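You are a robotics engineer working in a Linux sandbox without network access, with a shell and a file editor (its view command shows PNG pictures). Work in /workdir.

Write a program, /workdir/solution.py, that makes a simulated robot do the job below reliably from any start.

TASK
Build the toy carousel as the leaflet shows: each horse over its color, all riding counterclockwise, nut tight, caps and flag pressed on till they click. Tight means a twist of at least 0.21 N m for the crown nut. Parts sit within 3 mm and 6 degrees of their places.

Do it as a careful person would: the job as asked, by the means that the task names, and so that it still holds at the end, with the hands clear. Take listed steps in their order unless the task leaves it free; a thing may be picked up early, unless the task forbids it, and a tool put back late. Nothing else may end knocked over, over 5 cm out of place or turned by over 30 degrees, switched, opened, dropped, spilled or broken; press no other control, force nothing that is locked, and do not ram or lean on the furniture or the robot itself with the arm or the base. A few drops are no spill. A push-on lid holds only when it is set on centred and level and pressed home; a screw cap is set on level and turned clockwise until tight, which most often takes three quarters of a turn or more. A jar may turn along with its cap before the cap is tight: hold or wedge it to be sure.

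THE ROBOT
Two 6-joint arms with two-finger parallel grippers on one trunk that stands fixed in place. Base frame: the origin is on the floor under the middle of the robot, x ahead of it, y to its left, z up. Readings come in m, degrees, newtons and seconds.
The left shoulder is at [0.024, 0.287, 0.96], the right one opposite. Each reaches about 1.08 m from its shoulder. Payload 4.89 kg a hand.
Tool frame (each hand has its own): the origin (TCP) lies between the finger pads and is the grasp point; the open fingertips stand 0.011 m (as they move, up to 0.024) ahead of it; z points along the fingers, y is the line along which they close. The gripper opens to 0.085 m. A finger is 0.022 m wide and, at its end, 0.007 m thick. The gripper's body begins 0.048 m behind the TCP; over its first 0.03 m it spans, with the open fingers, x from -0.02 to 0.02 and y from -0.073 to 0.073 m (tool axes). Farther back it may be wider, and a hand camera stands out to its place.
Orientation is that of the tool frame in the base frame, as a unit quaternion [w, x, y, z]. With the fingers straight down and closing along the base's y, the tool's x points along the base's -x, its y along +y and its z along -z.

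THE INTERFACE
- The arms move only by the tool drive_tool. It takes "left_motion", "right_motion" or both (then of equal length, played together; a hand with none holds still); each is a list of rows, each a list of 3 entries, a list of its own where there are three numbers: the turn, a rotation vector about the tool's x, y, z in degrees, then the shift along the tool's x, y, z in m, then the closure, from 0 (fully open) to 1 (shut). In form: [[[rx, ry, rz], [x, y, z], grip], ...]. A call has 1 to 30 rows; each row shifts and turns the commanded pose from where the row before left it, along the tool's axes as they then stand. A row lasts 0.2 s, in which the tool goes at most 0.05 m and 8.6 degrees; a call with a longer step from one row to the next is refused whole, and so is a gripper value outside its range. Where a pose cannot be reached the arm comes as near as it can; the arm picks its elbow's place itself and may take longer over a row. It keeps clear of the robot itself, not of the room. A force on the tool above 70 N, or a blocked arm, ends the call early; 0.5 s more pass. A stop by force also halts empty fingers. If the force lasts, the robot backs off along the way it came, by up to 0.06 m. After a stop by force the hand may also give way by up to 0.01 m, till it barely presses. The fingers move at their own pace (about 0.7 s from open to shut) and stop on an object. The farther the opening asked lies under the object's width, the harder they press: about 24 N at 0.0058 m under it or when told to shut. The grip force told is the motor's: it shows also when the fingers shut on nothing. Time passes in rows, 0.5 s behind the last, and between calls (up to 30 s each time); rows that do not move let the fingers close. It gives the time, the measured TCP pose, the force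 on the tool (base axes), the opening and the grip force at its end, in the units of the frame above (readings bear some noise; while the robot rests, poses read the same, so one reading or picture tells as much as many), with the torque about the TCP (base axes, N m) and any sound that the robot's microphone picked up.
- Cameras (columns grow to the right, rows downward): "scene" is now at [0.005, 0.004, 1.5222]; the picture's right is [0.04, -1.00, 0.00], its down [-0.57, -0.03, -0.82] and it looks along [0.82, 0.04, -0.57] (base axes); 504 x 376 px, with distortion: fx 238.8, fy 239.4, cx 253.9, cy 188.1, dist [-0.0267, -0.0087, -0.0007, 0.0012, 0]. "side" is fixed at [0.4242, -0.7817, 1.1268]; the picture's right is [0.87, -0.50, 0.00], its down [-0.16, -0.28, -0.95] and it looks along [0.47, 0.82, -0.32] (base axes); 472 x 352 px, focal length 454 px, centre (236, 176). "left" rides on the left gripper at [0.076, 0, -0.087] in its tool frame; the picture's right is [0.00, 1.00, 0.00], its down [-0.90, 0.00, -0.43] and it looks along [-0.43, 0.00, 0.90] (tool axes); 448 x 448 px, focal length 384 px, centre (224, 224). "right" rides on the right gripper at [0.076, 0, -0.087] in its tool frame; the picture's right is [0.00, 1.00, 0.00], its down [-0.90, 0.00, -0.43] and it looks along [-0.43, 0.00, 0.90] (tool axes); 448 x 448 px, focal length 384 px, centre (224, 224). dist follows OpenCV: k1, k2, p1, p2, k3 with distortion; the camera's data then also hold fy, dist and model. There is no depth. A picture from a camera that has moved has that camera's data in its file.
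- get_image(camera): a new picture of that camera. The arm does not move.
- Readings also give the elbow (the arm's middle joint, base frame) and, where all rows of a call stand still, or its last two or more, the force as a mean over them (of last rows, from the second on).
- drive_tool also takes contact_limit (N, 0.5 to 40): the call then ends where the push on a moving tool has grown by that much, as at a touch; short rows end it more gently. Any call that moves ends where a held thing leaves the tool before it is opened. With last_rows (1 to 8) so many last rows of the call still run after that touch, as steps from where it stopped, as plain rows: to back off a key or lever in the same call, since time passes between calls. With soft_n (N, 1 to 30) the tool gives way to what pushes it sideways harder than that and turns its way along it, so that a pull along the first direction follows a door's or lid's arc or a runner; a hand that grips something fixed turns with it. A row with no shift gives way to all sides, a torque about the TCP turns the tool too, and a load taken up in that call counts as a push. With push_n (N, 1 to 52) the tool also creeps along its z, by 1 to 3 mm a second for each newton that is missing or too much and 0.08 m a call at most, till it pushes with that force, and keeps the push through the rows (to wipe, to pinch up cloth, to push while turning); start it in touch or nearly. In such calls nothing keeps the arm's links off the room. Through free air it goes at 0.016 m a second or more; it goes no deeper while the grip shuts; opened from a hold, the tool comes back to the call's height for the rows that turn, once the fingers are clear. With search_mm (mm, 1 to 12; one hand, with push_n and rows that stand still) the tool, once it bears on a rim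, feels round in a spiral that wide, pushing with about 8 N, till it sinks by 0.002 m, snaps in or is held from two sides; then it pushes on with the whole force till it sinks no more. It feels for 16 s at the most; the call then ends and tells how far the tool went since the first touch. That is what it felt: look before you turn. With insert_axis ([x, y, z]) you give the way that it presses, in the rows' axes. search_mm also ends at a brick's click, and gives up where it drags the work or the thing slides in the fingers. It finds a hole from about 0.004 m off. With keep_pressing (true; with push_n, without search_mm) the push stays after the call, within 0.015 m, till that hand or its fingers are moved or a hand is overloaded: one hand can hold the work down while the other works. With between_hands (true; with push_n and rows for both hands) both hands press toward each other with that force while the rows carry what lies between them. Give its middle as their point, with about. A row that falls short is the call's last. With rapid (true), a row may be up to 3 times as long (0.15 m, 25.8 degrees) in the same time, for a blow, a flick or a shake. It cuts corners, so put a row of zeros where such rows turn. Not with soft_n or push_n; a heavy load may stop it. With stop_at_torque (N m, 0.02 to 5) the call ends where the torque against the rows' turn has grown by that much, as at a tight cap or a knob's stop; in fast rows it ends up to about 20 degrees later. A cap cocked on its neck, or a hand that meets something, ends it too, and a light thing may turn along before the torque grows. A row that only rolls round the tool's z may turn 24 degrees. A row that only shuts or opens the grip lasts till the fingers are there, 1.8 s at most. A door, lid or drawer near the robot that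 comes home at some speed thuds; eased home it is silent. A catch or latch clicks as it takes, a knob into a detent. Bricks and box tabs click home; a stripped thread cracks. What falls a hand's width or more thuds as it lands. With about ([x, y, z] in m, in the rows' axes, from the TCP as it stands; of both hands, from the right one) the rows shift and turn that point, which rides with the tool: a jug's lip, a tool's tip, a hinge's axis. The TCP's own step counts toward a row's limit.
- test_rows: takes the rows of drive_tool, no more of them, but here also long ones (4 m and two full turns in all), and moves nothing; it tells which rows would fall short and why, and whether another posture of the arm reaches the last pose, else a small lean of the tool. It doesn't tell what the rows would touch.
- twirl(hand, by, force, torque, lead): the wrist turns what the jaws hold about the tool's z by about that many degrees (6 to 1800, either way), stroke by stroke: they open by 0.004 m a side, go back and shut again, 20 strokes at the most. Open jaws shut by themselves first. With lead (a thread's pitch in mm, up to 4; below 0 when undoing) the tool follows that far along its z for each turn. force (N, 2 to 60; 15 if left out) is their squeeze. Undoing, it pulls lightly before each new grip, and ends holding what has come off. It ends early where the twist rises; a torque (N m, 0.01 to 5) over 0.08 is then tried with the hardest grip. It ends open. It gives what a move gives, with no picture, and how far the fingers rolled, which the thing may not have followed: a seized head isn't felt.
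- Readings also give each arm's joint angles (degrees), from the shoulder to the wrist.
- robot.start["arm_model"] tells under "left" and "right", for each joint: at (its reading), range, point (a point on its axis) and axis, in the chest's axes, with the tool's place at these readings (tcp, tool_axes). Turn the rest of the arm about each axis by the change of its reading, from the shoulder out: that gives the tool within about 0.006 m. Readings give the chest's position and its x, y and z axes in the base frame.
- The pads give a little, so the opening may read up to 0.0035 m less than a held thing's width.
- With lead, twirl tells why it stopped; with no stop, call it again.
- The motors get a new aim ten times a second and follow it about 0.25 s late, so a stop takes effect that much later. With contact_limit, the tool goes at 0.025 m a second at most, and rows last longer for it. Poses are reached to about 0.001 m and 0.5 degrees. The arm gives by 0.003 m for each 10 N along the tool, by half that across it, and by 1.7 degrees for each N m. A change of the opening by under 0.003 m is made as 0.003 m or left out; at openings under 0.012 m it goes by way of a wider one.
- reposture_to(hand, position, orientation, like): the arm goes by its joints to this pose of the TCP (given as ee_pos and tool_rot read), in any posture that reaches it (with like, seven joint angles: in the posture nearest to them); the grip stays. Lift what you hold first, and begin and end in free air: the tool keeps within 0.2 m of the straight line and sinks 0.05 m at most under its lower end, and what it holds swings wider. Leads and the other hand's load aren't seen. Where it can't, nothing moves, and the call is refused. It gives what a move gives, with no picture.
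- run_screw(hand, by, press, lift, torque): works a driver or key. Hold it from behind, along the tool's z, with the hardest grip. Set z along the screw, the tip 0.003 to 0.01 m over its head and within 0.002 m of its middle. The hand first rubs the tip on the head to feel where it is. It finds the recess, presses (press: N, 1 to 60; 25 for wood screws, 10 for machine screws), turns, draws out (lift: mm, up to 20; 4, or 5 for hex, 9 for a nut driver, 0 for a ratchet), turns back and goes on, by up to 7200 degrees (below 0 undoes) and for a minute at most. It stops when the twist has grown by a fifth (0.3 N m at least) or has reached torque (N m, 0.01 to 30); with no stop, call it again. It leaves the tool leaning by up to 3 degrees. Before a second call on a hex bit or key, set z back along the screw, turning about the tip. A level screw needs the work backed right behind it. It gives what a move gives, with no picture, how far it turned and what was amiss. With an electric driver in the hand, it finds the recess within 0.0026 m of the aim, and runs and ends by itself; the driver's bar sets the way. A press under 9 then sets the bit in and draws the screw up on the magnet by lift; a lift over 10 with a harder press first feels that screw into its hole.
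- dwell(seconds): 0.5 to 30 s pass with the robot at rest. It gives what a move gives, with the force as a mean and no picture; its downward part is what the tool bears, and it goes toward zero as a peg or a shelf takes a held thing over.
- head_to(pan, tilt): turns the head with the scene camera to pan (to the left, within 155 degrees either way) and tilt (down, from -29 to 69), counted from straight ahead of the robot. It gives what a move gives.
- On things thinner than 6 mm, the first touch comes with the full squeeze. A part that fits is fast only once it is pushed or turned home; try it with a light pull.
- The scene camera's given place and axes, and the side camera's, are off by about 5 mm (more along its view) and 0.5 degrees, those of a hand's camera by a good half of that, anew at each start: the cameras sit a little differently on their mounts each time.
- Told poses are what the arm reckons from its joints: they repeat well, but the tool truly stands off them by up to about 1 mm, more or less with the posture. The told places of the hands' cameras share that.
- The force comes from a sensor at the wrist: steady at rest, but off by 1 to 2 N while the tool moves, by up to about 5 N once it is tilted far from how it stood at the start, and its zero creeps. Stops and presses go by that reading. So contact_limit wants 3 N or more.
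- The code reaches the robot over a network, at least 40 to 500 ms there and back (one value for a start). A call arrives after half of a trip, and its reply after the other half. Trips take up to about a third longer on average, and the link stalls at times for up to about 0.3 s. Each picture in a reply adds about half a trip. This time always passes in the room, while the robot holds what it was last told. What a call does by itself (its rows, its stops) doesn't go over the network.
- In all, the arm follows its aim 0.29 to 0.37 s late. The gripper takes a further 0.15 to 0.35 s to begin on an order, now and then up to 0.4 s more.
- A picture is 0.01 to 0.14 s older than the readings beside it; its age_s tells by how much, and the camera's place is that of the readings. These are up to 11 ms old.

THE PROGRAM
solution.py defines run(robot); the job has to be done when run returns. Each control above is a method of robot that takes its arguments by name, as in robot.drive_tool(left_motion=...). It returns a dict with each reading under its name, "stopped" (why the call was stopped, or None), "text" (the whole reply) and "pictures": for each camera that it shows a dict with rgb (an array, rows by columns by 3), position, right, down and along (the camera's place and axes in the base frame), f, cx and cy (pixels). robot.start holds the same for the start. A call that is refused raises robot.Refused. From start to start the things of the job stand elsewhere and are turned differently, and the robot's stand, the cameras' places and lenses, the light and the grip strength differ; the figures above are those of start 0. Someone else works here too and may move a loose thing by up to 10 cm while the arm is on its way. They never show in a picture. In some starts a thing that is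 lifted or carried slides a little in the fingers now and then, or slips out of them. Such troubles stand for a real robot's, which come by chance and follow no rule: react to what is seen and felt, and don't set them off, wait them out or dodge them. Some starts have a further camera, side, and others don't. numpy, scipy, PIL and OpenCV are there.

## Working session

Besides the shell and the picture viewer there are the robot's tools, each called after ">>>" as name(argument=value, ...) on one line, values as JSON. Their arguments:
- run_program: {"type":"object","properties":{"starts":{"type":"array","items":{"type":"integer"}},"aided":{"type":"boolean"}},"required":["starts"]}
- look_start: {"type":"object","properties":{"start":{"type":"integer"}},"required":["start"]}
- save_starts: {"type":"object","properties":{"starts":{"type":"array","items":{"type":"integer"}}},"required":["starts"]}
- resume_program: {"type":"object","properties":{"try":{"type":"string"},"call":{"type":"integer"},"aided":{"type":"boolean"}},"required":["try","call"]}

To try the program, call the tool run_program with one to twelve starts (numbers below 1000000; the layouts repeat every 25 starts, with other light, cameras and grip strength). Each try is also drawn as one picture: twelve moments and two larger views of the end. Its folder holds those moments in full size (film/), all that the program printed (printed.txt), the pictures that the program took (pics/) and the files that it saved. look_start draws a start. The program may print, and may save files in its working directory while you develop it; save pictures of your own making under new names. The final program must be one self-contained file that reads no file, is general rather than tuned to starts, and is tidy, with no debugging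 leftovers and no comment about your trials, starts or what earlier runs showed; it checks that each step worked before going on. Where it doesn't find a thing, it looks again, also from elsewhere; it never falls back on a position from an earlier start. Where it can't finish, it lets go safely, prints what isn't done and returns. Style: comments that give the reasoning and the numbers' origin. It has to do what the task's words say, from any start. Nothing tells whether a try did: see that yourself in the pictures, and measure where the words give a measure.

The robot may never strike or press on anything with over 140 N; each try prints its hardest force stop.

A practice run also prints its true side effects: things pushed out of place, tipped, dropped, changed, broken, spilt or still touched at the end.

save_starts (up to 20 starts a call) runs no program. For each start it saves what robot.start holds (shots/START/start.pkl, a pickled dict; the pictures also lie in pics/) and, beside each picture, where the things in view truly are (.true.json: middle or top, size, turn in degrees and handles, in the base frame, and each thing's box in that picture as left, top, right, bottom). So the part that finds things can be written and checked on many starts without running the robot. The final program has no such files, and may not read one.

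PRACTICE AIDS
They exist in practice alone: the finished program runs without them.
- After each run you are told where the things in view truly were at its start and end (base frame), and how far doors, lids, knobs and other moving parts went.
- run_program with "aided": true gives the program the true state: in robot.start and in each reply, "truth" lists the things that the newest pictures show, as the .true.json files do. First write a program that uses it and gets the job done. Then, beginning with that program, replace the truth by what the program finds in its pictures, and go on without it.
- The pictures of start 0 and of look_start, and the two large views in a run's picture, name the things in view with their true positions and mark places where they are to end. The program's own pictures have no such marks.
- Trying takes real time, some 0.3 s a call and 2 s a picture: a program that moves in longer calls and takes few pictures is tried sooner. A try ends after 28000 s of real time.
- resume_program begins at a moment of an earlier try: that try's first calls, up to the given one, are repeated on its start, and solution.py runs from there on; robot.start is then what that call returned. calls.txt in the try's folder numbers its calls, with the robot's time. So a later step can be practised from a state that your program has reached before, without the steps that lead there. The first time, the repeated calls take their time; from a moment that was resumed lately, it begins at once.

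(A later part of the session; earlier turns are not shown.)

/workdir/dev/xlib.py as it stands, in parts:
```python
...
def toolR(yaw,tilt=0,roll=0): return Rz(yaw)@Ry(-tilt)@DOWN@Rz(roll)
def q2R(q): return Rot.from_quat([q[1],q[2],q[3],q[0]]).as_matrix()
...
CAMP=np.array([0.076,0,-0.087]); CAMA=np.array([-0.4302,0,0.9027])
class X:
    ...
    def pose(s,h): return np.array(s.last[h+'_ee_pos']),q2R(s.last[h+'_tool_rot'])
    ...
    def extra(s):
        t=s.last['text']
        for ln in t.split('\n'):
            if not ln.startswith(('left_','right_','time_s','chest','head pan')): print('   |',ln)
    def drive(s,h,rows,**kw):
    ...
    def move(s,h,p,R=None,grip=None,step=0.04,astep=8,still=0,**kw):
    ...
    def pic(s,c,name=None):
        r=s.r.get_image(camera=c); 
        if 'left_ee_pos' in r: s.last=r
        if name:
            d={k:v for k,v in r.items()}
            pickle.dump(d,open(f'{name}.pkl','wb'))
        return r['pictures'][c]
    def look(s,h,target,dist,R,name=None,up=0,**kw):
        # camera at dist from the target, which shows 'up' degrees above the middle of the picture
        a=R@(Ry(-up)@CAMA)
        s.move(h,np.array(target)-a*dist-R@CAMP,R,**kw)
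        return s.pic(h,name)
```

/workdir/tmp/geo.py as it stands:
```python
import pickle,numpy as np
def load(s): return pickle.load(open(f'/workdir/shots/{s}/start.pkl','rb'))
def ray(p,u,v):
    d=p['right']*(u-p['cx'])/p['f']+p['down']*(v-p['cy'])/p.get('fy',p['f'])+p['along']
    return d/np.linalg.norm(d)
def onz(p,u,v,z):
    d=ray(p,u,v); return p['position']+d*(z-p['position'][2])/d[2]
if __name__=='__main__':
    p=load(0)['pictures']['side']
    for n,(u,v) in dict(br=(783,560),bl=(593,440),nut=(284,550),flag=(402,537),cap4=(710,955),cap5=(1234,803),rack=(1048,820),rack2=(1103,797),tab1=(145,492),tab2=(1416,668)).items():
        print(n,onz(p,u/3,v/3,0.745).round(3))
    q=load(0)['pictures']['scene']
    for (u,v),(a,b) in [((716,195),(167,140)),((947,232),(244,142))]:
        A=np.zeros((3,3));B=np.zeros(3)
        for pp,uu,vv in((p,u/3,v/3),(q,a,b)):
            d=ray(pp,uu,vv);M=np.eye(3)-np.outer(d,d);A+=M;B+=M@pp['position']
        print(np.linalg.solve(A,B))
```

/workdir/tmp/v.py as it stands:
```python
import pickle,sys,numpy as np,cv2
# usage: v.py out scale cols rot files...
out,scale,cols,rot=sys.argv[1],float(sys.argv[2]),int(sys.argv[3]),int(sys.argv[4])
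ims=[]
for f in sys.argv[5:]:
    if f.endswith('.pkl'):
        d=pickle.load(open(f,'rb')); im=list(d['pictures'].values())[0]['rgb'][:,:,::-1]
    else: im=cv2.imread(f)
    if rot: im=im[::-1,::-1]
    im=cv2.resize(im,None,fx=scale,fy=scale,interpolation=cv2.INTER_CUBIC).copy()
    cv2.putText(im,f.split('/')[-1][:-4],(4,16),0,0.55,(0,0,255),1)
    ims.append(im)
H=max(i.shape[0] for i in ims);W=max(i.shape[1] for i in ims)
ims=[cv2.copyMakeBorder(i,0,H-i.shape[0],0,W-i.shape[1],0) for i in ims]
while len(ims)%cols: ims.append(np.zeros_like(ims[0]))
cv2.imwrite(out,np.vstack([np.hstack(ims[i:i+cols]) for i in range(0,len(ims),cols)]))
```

View /workdir/tmp/a.png

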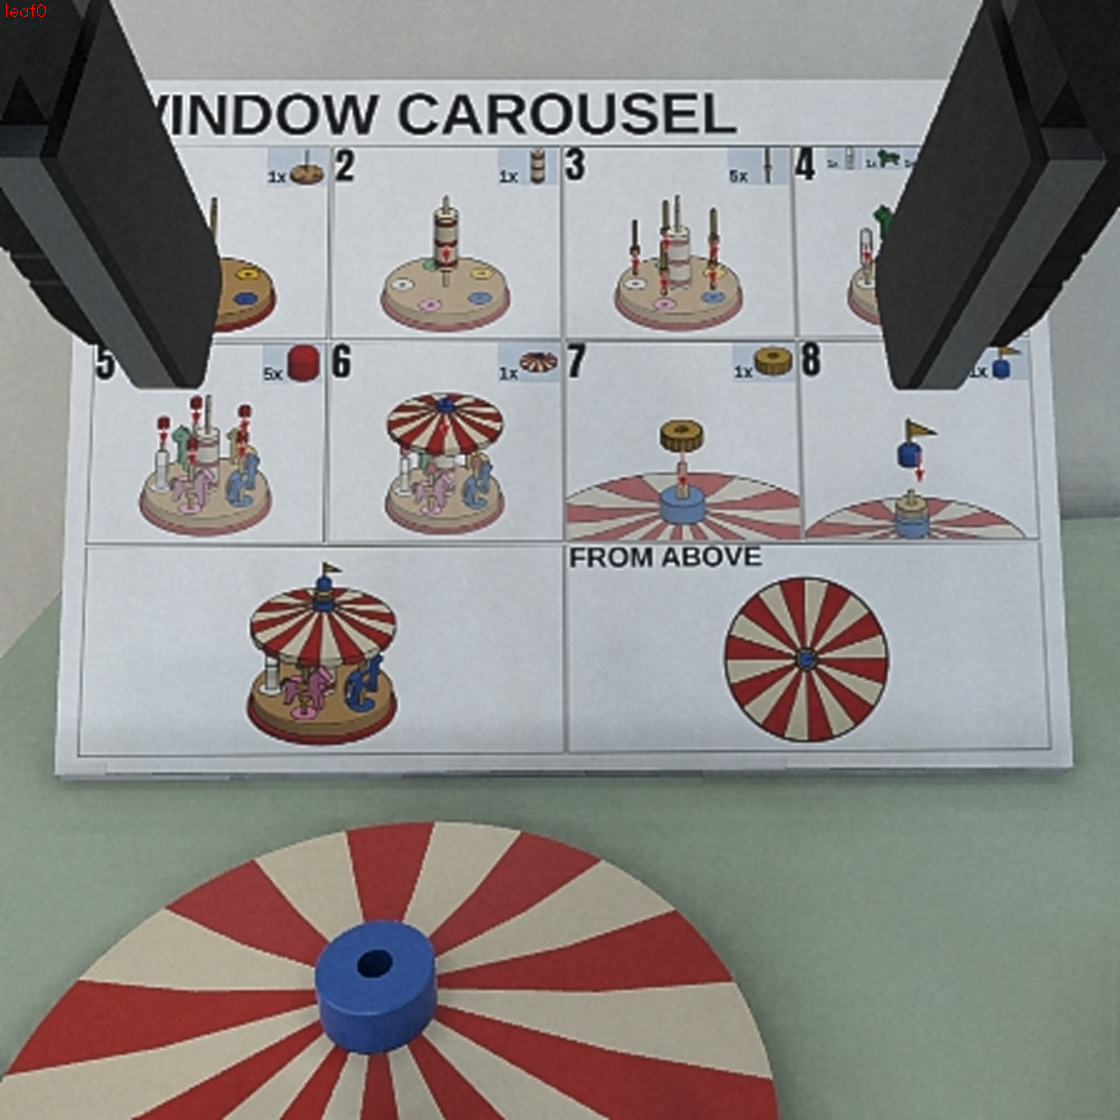

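View /workdir/tmp/b.png

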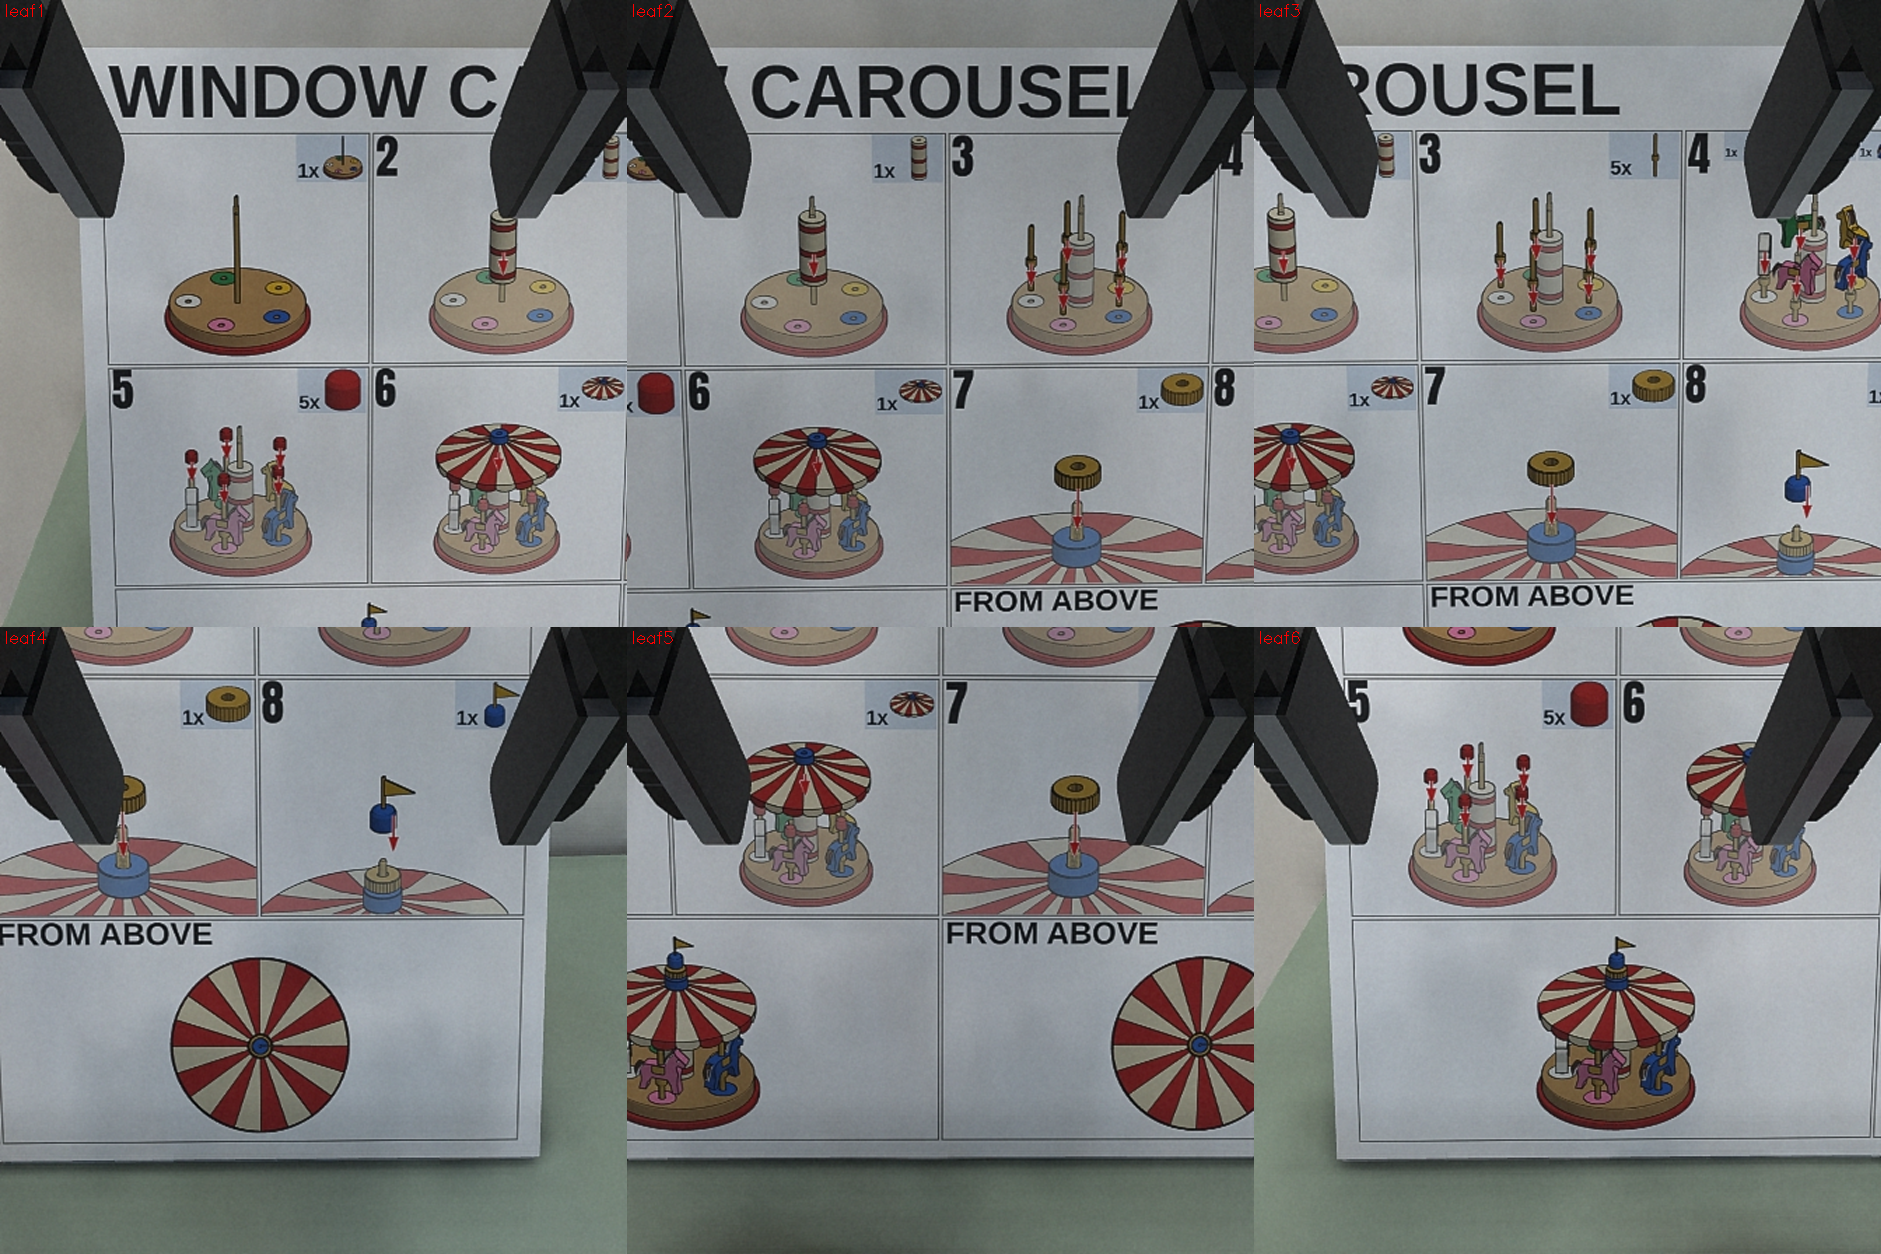

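```bash
cd /workdir; R=runs/004_start0; python3 tmp/v.py tmp/a.png 1.4 3 1 $R/flag0.pkl $R/flag1.pkl $R/flag2.pkl $R/nut0.pkl $R/can0.pkl $R/col0.pkl; python3 tmp/v.py tmp/b.png 1.4 3 1 $R/rod0.pkl $R/deck0.pkl $R/rack0.pkl $R/horse0.pkl $R/horse1.pkl $R/cap0.pkl
```

```text
(no output)
```

View /workdir/tmp/a.png

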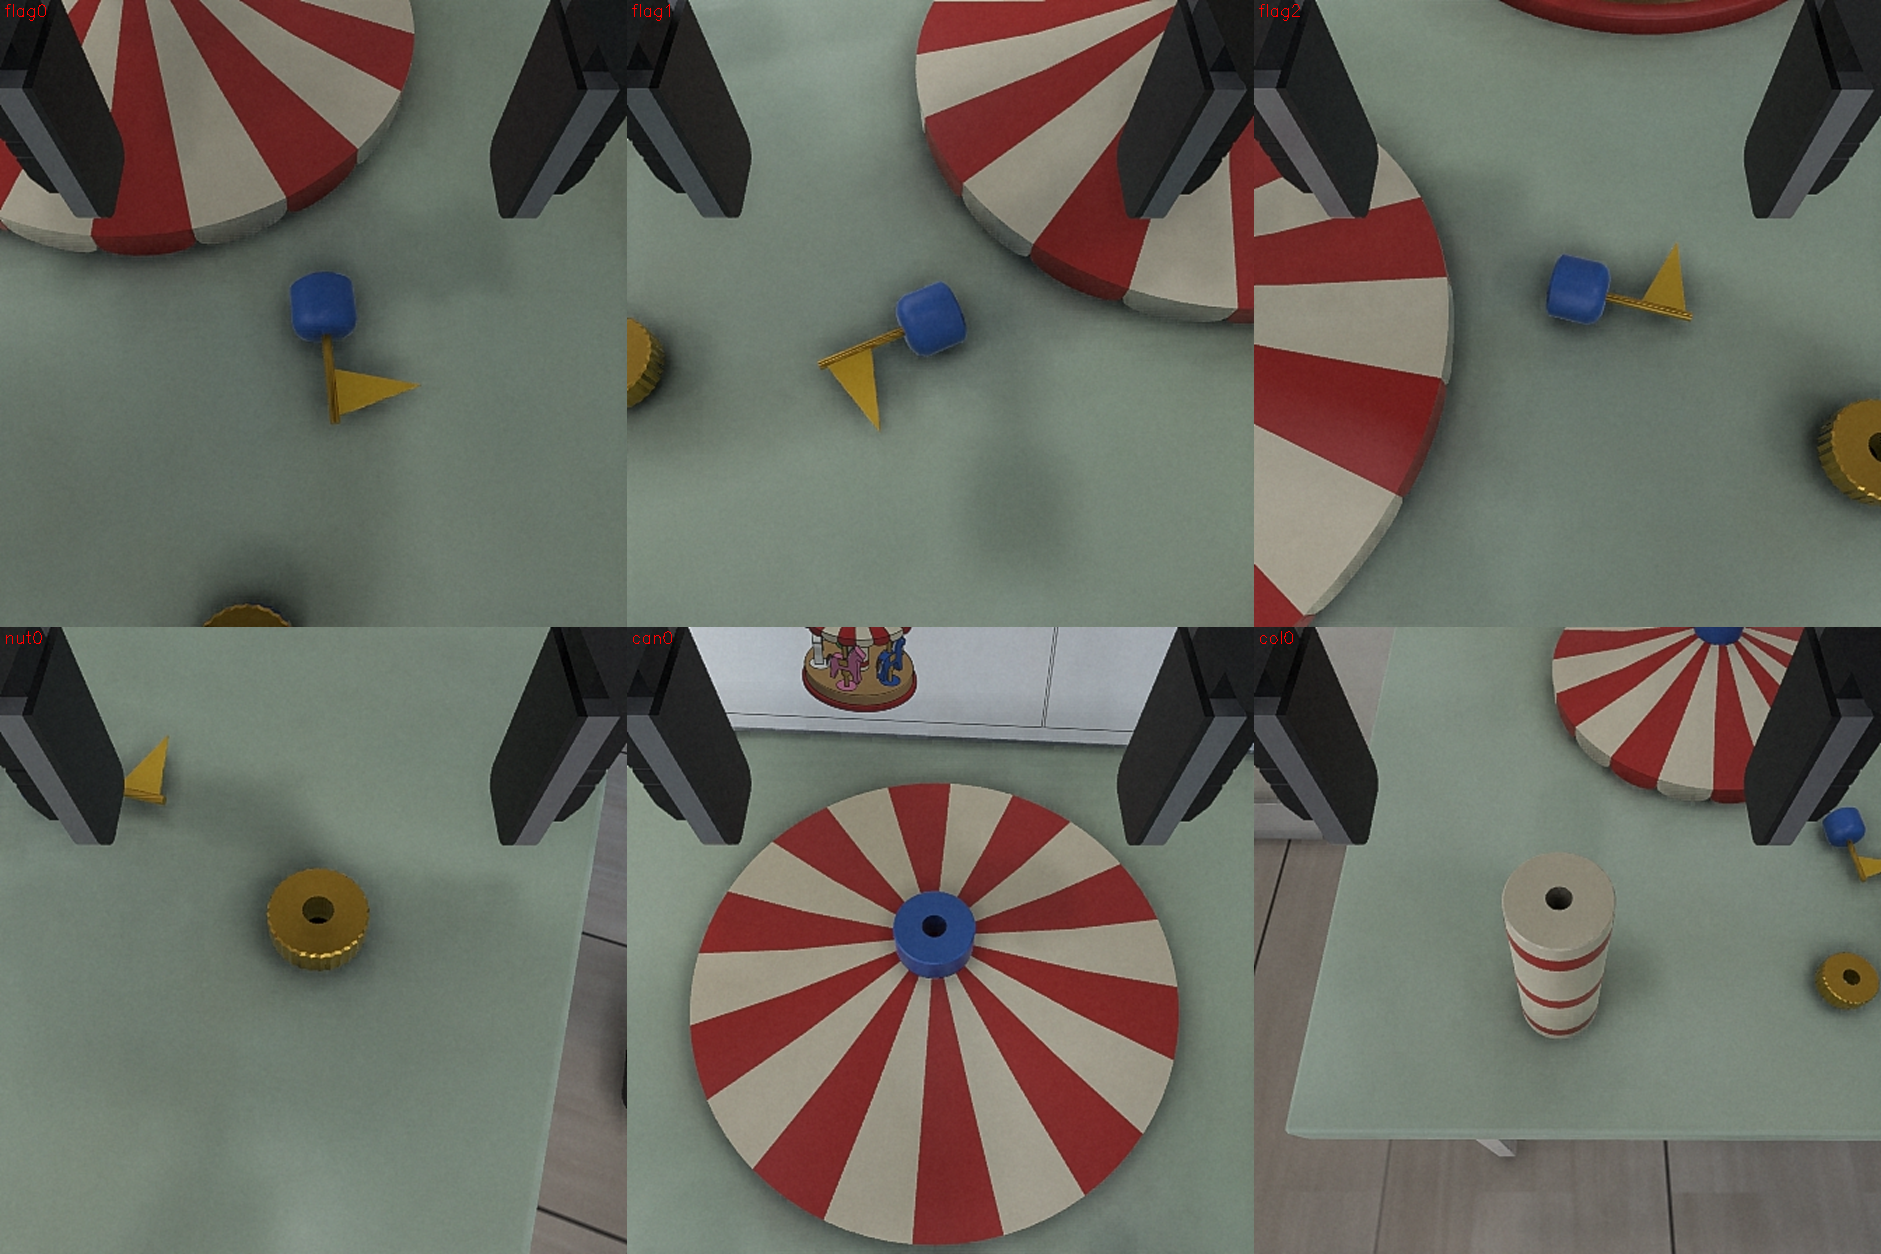

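View /workdir/tmp/b.png

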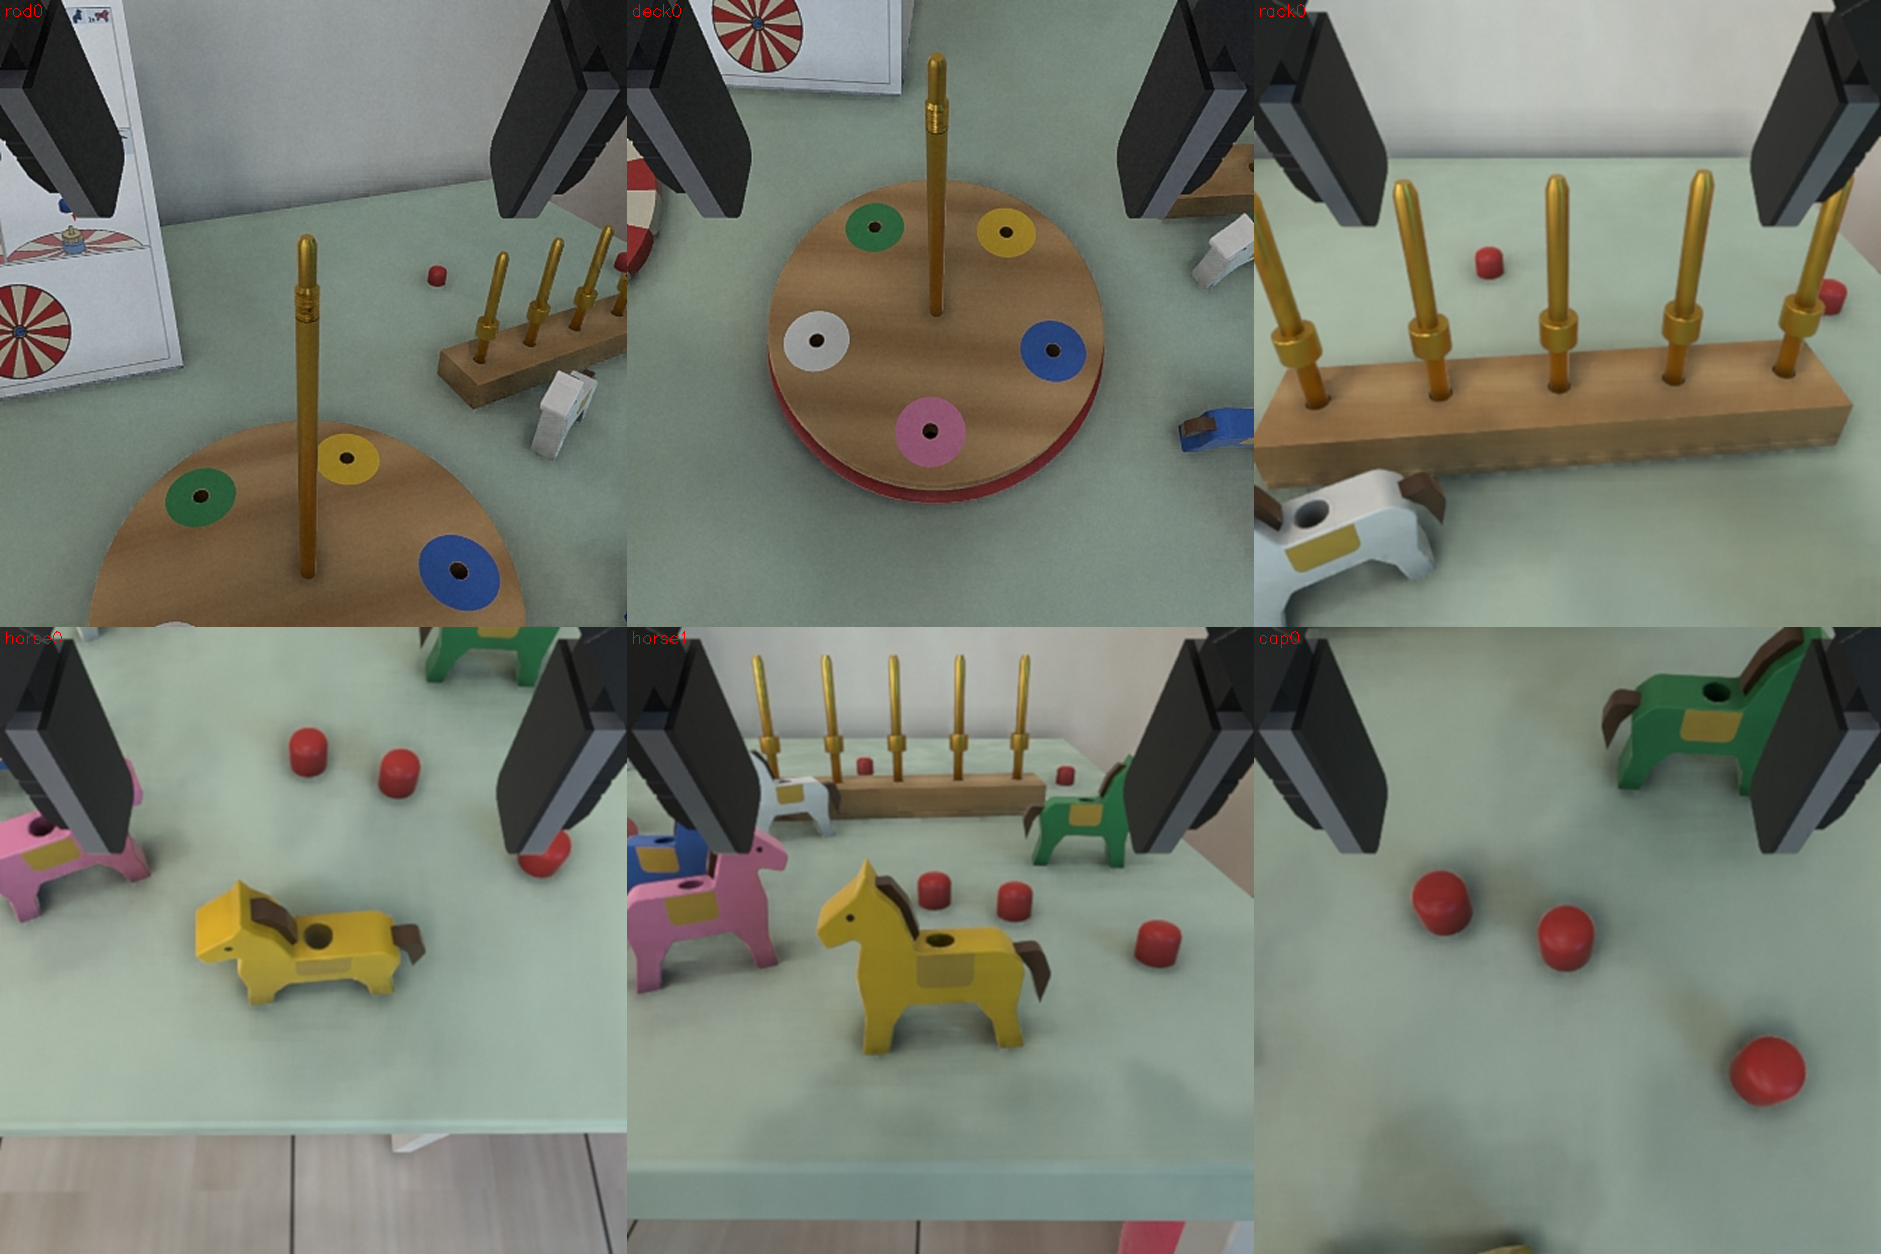

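```bash
cd /workdir; cat >> dev/xlib.py <<'E'
def ik(h,p,R):
    sg=1 if h=='right' else -1
    b=np.array([0.06,-0.42*sg,0.96]); z=R[:,2]
    w=np.array(p)-0.242*z-b; d=np.hypot(w[0],w[1])
    az=np.arctan2(w[1],w[0])-sg*np.arcsin(0.134/d)
    f=np.array([np.cos(az),np.sin(az),0]); n=np.array([-f[1],f[0],0])
    a=np.cross(z,n); a/=np.linalg.norm(a)
    c=w-0.1*a; u,v=c@f,c[2]; L=np.hypot(u,v)
    cq=(L*L-0.425**2-0.392**2)/(2*0.425*0.392)
    if abs(cq)>1: return None
    q4=np.arccos(cq); q2=np.arctan2(u,v)-np.arctan2(0.392*np.sin(q4),0.425+0.392*np.cos(q4))
    q5=q2+q4+np.arctan2(a[2],a@f); q6=np.pi/2-sg*np.arcsin(z@n)
    q7=sg*np.arctan2(np.cross(-a,R[:,0])@z,-a@R[:,0])
    return np.degrees([sg*az,q2,0,q4,q5,q6,q7])
E
cat > tmp/t.py <<'E'
import sys,glob; sys.path.insert(0,'dev')
from xlib import *
for f in sorted(glob.glob('runs/004_start0/*.pkl')):
    d=pickle.load(open(f,'rb')); h=list(d['pictures'])[0]
    print(f[-10:],(ik(h,d[h+'_ee_pos'],q2R(d[h+'_tool_rot']))-d[h+'_joint angles']).round(1), d[h+'_joint angles'][3])
    p=d['pictures'][h]; R=q2R(d[h+'_tool_rot'])
    print('    ',(R.T@(p['position']-d[h+'_ee_pos'])).round(4),(R.T@p['along']).round(4),(R.T@p['right']).round(4))
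print(d.keys())
E
python3 tmp/t.py | tail -22
```

```text
Traceback (most recent call last):
  File "/workdir/tmp/t.py", line 5, in <module>
    print(f[-10:],(ik(h,d[h+'_ee_pos'],q2R(d[h+'_tool_rot']))-d[h+'_joint angles']).round(1), d[h+'_joint angles'][3])
                        ~^^^^^^^^^^^^^
KeyError: 'left_ee_pos'
```

```bash
cd /workdir; python3 - <<'E'
import pickle,sys
sys.path.insert(0,'dev')
from xlib import *
d=pickle.load(open('runs/004_start0/flag0.pkl','rb'))
for k,v in d.items():
    print(k, str(v)[:300] if k!='pictures' else {a:b for a,b in v['left'].items() if a!='rgb'})
for s in range(3):
  d=pickle.load(open(f'shots/{s}/start.pkl','rb'))
  for h in('left','right'):
    print((ik(h,d[h+'_ee_pos'],q2R(d[h+'_tool_rot']))-d[h+'_joint angles']).round(1))
    p=d['pictures'][h]; R=q2R(d[h+'_tool_rot'])
    print('    ',(R.T@(p['position']-d[h+'_ee_pos'])).round(4),(R.T@p['along']).round(4),(R.T@p['right']).round(4))
print(ik('right',[0.8682, -0.1955, 0.8766],toolR(0,30)),[7.5, 45.2, 0.0, 79.4, 154.2, 94.1, 7.0])
print(ik('left',[1.0129, 0.4402, 0.8989],toolR(-4,30)),[-11.2, 58.5, 0.0, 49.6, 137.1, 82.4, -13.3])
E
```

```text
stopped None
text taken
taken 
truth [{'name': 'carousel deck', 'centre': [0.801, 0.078, 0.843], 'size': [0.212, 0.212, 0.206], 'yaw': -92.0, 'tilt': 0, 'foot_top_z': [0.74, 0.946]}, {'name': 'center column', 'centre': [0.645, 0.474, 0.792], 'size': [0.036, 0.038, 0.105], 'yaw': -134.0, 'tilt': 0, 'foot_top_z': [0.74, 0.845]}, {'name':
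pictures {'position': array([0.6787, 0.3144, 0.899 ]), 'right': array([-0.    ,  1.    ,  0.0023]), 'down': array([ 0.9031, -0.001 ,  0.4295]), 'along': array([ 0.4295,  0.0021, -0.9031]), 'f': 384.2, 'cx': 224.0, 'cy': 224.0, 'age_s': 0.116}
[-0.  0.  0. -0.  0.  0. -0.]
     [ 0.0764 -0.0004 -0.0872] [-4.302e-01  3.000e-04  9.027e-01] [ 0.e+00  1.e+00 -3.e-04]
[ 0.   0.   0.  -0.1 -0.  -0.  -0.1]
     [ 0.0764 -0.0002 -0.086 ] [-0.4314 -0.001   0.9022] [-1.7e-03  1.0e+00  3.0e-04]
[-0.  -0.   0.  -0.   0.1 -0.  -0. ]
     [ 0.0768 -0.0007 -0.0872] [-0.429   0.      0.9033] [-8.e-04  1.e+00 -4.e-04]
[ 0.  -0.   0.  -0.   0.1  0.   0. ]
     [ 0.0765 -0.0003 -0.0864] [-0.4292 -0.0014  0.9032] [-0.0011  1.      0.001 ]
[-0.  -0.   0.   0.   0.1  0.  -0. ]
     [ 0.0759 -0.0003 -0.087 ] [-4.291e-01  5.000e-04  9.033e-01] [-9.e-04  1.e+00 -1.e-03]
[-0.1  0.   0.  -0.   0.   0.  -0.1]
     [ 0.0763  0.0002 -0.0863] [-0.4297  0.      0.903 ] [-1.e-03  1.e+00 -5.e-04]
[  7.40982687  45.16144944   0.          79.54255321 154.4963849
  93.69715969   6.42603469] [7.5, 45.2, 0.0, 79.4, 154.2, 94.1, 7.0]
[-11.23166898  58.44174089   0.          49.7862764  137.3488317
  82.45173831 -13.26841452] [-11.2, 58.5, 0.0, 49.6, 137.1, 82.4, -13.3]
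```

```bash
cd /workdir; python3 - <<'E'
import pickle,numpy as np,cv2
ims=[]
for s in range(25):
    d=pickle.load(open(f'shots/{s}/start.pkl','rb'))
    o=[]
    for h in('left','right'):
        im=d['pictures'][h]['rgb']; g=cv2.cvtColor(im,cv2.COLOR_RGB2GRAY).astype(np.float32)
        gx=np.abs(np.diff(g,axis=1)); g3=np.abs(g[:,5:]-g[:,:-5])
        o.append(f"{h} sharp {np.percentile(gx,99.7)/np.percentile(g3,99):.2f} noise {np.median(np.abs(cv2.Laplacian(g,cv2.CV_32F))):.1f} mean {im.reshape(-1,3).mean(0).round()}")
        if s<12: ims.append(cv2.resize(im[::-1,::-1,::-1],(314,314),interpolation=cv2.INTER_AREA))
    print(s,*o)
cv2.imwrite('tmp/a.png',np.vstack([np.hstack(ims[i:i+6]) for i in range(0,24,6)]))
E
```

```text
0 left sharp 0.74 noise 4.0 mean [126. 127. 117.] right sharp 0.53 noise 2.0 mean [127. 125. 114.]
1 left sharp 0.59 noise 3.0 mean [174. 168. 143.] right sharp 0.65 noise 3.0 mean [148. 144. 121.]
2 left sharp 0.44 noise 2.0 mean [114. 114. 102.] right sharp 0.70 noise 3.0 mean [128. 130. 122.]
3 left sharp 0.50 noise 2.0 mean [136. 136. 119.] right sharp 0.49 noise 3.0 mean [130. 124. 114.]
4 left sharp 0.46 noise 2.0 mean [132. 127. 107.] right sharp 0.52 noise 3.0 mean [138. 135. 116.]
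5 left sharp 0.42 noise 4.0 mean [135. 136. 121.] right sharp 0.69 noise 2.0 mean [130. 129. 117.]
6 left sharp 0.42 noise 2.0 mean [123. 124. 109.] right sharp 0.63 noise 3.0 mean [126. 124. 107.]
7 left sharp 0.53 noise 2.0 mean [148. 140. 123.] right sharp 0.57 noise 4.0 mean [123. 122. 107.]
8 left sharp 0.60 noise 2.0 mean [119. 122. 111.] right sharp 0.83 noise 2.0 mean [129. 135. 129.]
9 left sharp 0.74 noise 4.0 mean [142. 141. 121.] right sharp 0.81 noise 4.0 mean [133. 134. 118.]
10 left sharp 0.61 noise 3.0 mean [122. 121. 106.] right sharp 0.51 noise 2.0 mean [129. 134. 123.]
11 left sharp 0.43 noise 2.0 mean [150. 148. 129.] right sharp 0.67 noise 5.0 mean [128. 127. 118.]
12 left sharp 0.45 noise 3.0 mean [117. 116. 106.] right sharp 0.74 noise 4.0 mean [116. 116. 105.]
13 left sharp 0.77 noise 3.0 mean [137. 141. 131.] right sharp 0.70 noise 3.0 mean [133. 141. 136.]
14 left sharp 0.41 noise 4.0 mean [148. 147. 128.] right sharp 0.46 noise 5.0 mean [157. 155. 139.]
15 left sharp 0.47 noise 2.0 mean [149. 148. 132.] right sharp 0.53 noise 4.0 mean [133. 132. 118.]
16 left sharp 0.59 noise 4.0 mean [127. 124. 104.] right sharp 0.49 noise 5.0 mean [101. 103.  95.]
17 left sharp 0.60 noise 3.0 mean [161. 151. 126.] right sharp 0.76 noise 4.0 mean [148. 154. 129.]
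18 left sharp 0.60 noise 2.0 mean [107. 116. 108.] right sharp 0.55 noise 4.0 mean [126. 127. 114.]
19 left sharp 0.47 noise 5.0 mean [144. 144. 129.] right sharp 0.79 noise 4.0 mean [123. 125. 113.]
20 left sharp 0.82 noise 3.0 mean [124. 121.  99.] right sharp 0.74 noise 3.0 mean [134. 137. 121.]
21 left sharp 0.42 noise 3.0 mean [128. 132. 122.] right sharp 0.61 noise 5.0 mean [124. 129. 119.]
22 left sharp 0.63 noise 5.0 mean [136. 141. 131.] right sharp 0.71 noise 5.0 mean [138. 137. 130.]
23 left sharp 0.79 noise 3.0 mean [151. 154. 141.] right sharp 0.90 noise 3.0 mean [133. 136. 125.]
24 left sharp 0.54 noise 4.0 mean [145. 143. 125.] right sharp 0.87 noise 5.0 mean [150. 149. 135.]
```

View /workdir/tmp/a.png

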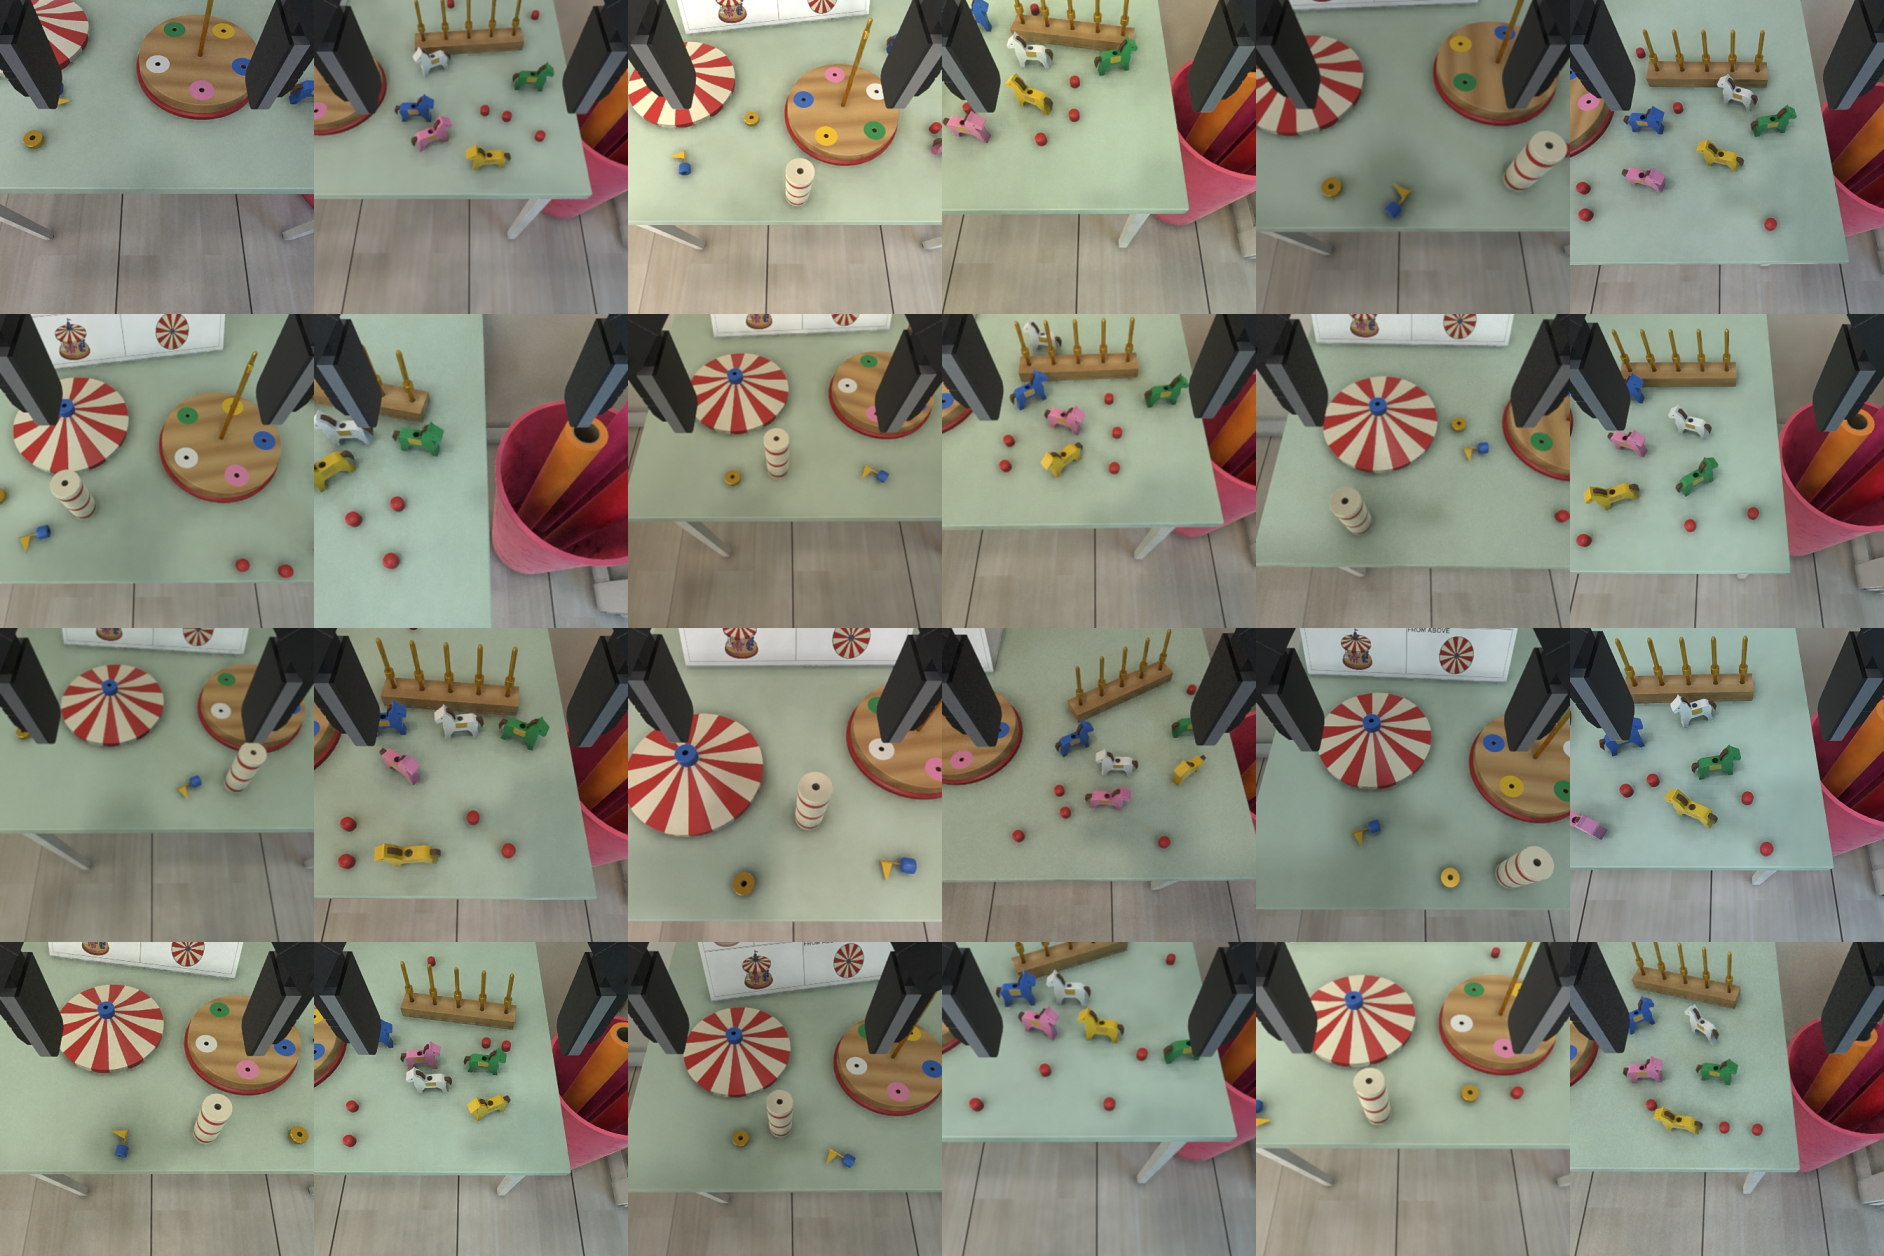

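```bash
cd /workdir; python3 - <<'E'
import re
s=open('dev/xlib.py').read()
s=s.replace("""            d={k:v for k,v in r.items()}
""","""            d={k:v for k,v in s.last.items()}; d.update(r)
""")
s=s.replace("""            if not ln.startswith(('left_','right_','time_s','chest','head pan')): print('   |',ln)""","""            if not ln.startswith(('left_','right_','time_s','chest','head pan')) and 'joints allow' not in ln: print('   |',ln)""")
s=s.replace("""        s.move(h,np.array(target)-a*dist-R@CAMP,R,**kw)
""","""        p=np.array(target)-a*dist-R@CAMP
        q=ik(h,p,R)
        if q is None or q[3]<8 or abs(q[6])>172: print('skip',name,q); return
        if via:
            p0,R0=s.pose(h)
            s.move(h,[p0[0],p0[1],max(via,p0[2])],R0); s.move(h,[p[0],p[1],max(via,p[2])],R)
        s.move(h,p,R,**kw)
""").replace("name=None,up=0,**kw","name=None,up=0,via=None,**kw")
open('dev/xlib.py','w').write(s)
import json
for x in json.load(open('shots/20/pics/000_scene.true.json'))['things']: print(x['name'],x['centre'],x['yaw'])
E
python3 tmp/v.py tmp/a.png 1.4 2 1 shots/20/pics/000_left.png shots/20/pics/000_right.png; python3 - <<'E'
import sys; sys.path.insert(0,'/workdir/tmp')
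from geo import *
import cv2
p=load(20)['pictures']['left']; im=p['rgb'].astype(float)
for n,m in dict(blue=(im[...,2]>im[...,0]*1.6)&(im[...,2]>70),gold=(im[...,0]>im[...,2]*2.5)&(im[...,1]>im[...,2]*2)).items():
    k,l,st,c=cv2.connectedComponentsWithStats(m.astype(np.uint8))
    for i in range(1,k):
        if st[i,4]>30: print(n,st[i,4],onz(p,*c[i],0.75).round(3))
E
```

```text
carousel deck [0.849, 0.065, 0.843] -108.0
center column [0.66, 0.375, 0.792] 107.0
horse pole [0.904, -0.137, 0.799] -172.0
carousel horse [0.624, -0.081, 0.772] -90.0
horse pole [0.91, -0.184, 0.799] -172.0
carousel horse [0.765, -0.191, 0.772] -90.0
horse pole [0.917, -0.232, 0.799] -172.0
carousel horse [0.674, -0.226, 0.772] 109.0
horse pole [0.924, -0.279, 0.799] -172.0
carousel horse [0.844, -0.389, 0.772] -96.0
horse pole [0.931, -0.327, 0.799] -172.0
carousel horse [0.744, -0.283, 0.772] 93.0
striped canopy [0.86, 0.345, 0.768] -165.0
pole cap [0.639, -0.402, 0.748] -64.0
pole cap [0.784, -0.348, 0.748] 161.0
pole cap [0.675, 0.057, 0.748] 68.0
blue 551 [0.668 0.128 0.75 ]
blue 764 [0.886 0.349 0.75 ]
gold 994 [0.625 0.142 0.75 ]
gold 303 [0.688 0.145 0.75 ]
gold 31 [0.861 0.125 0.75 ]
```

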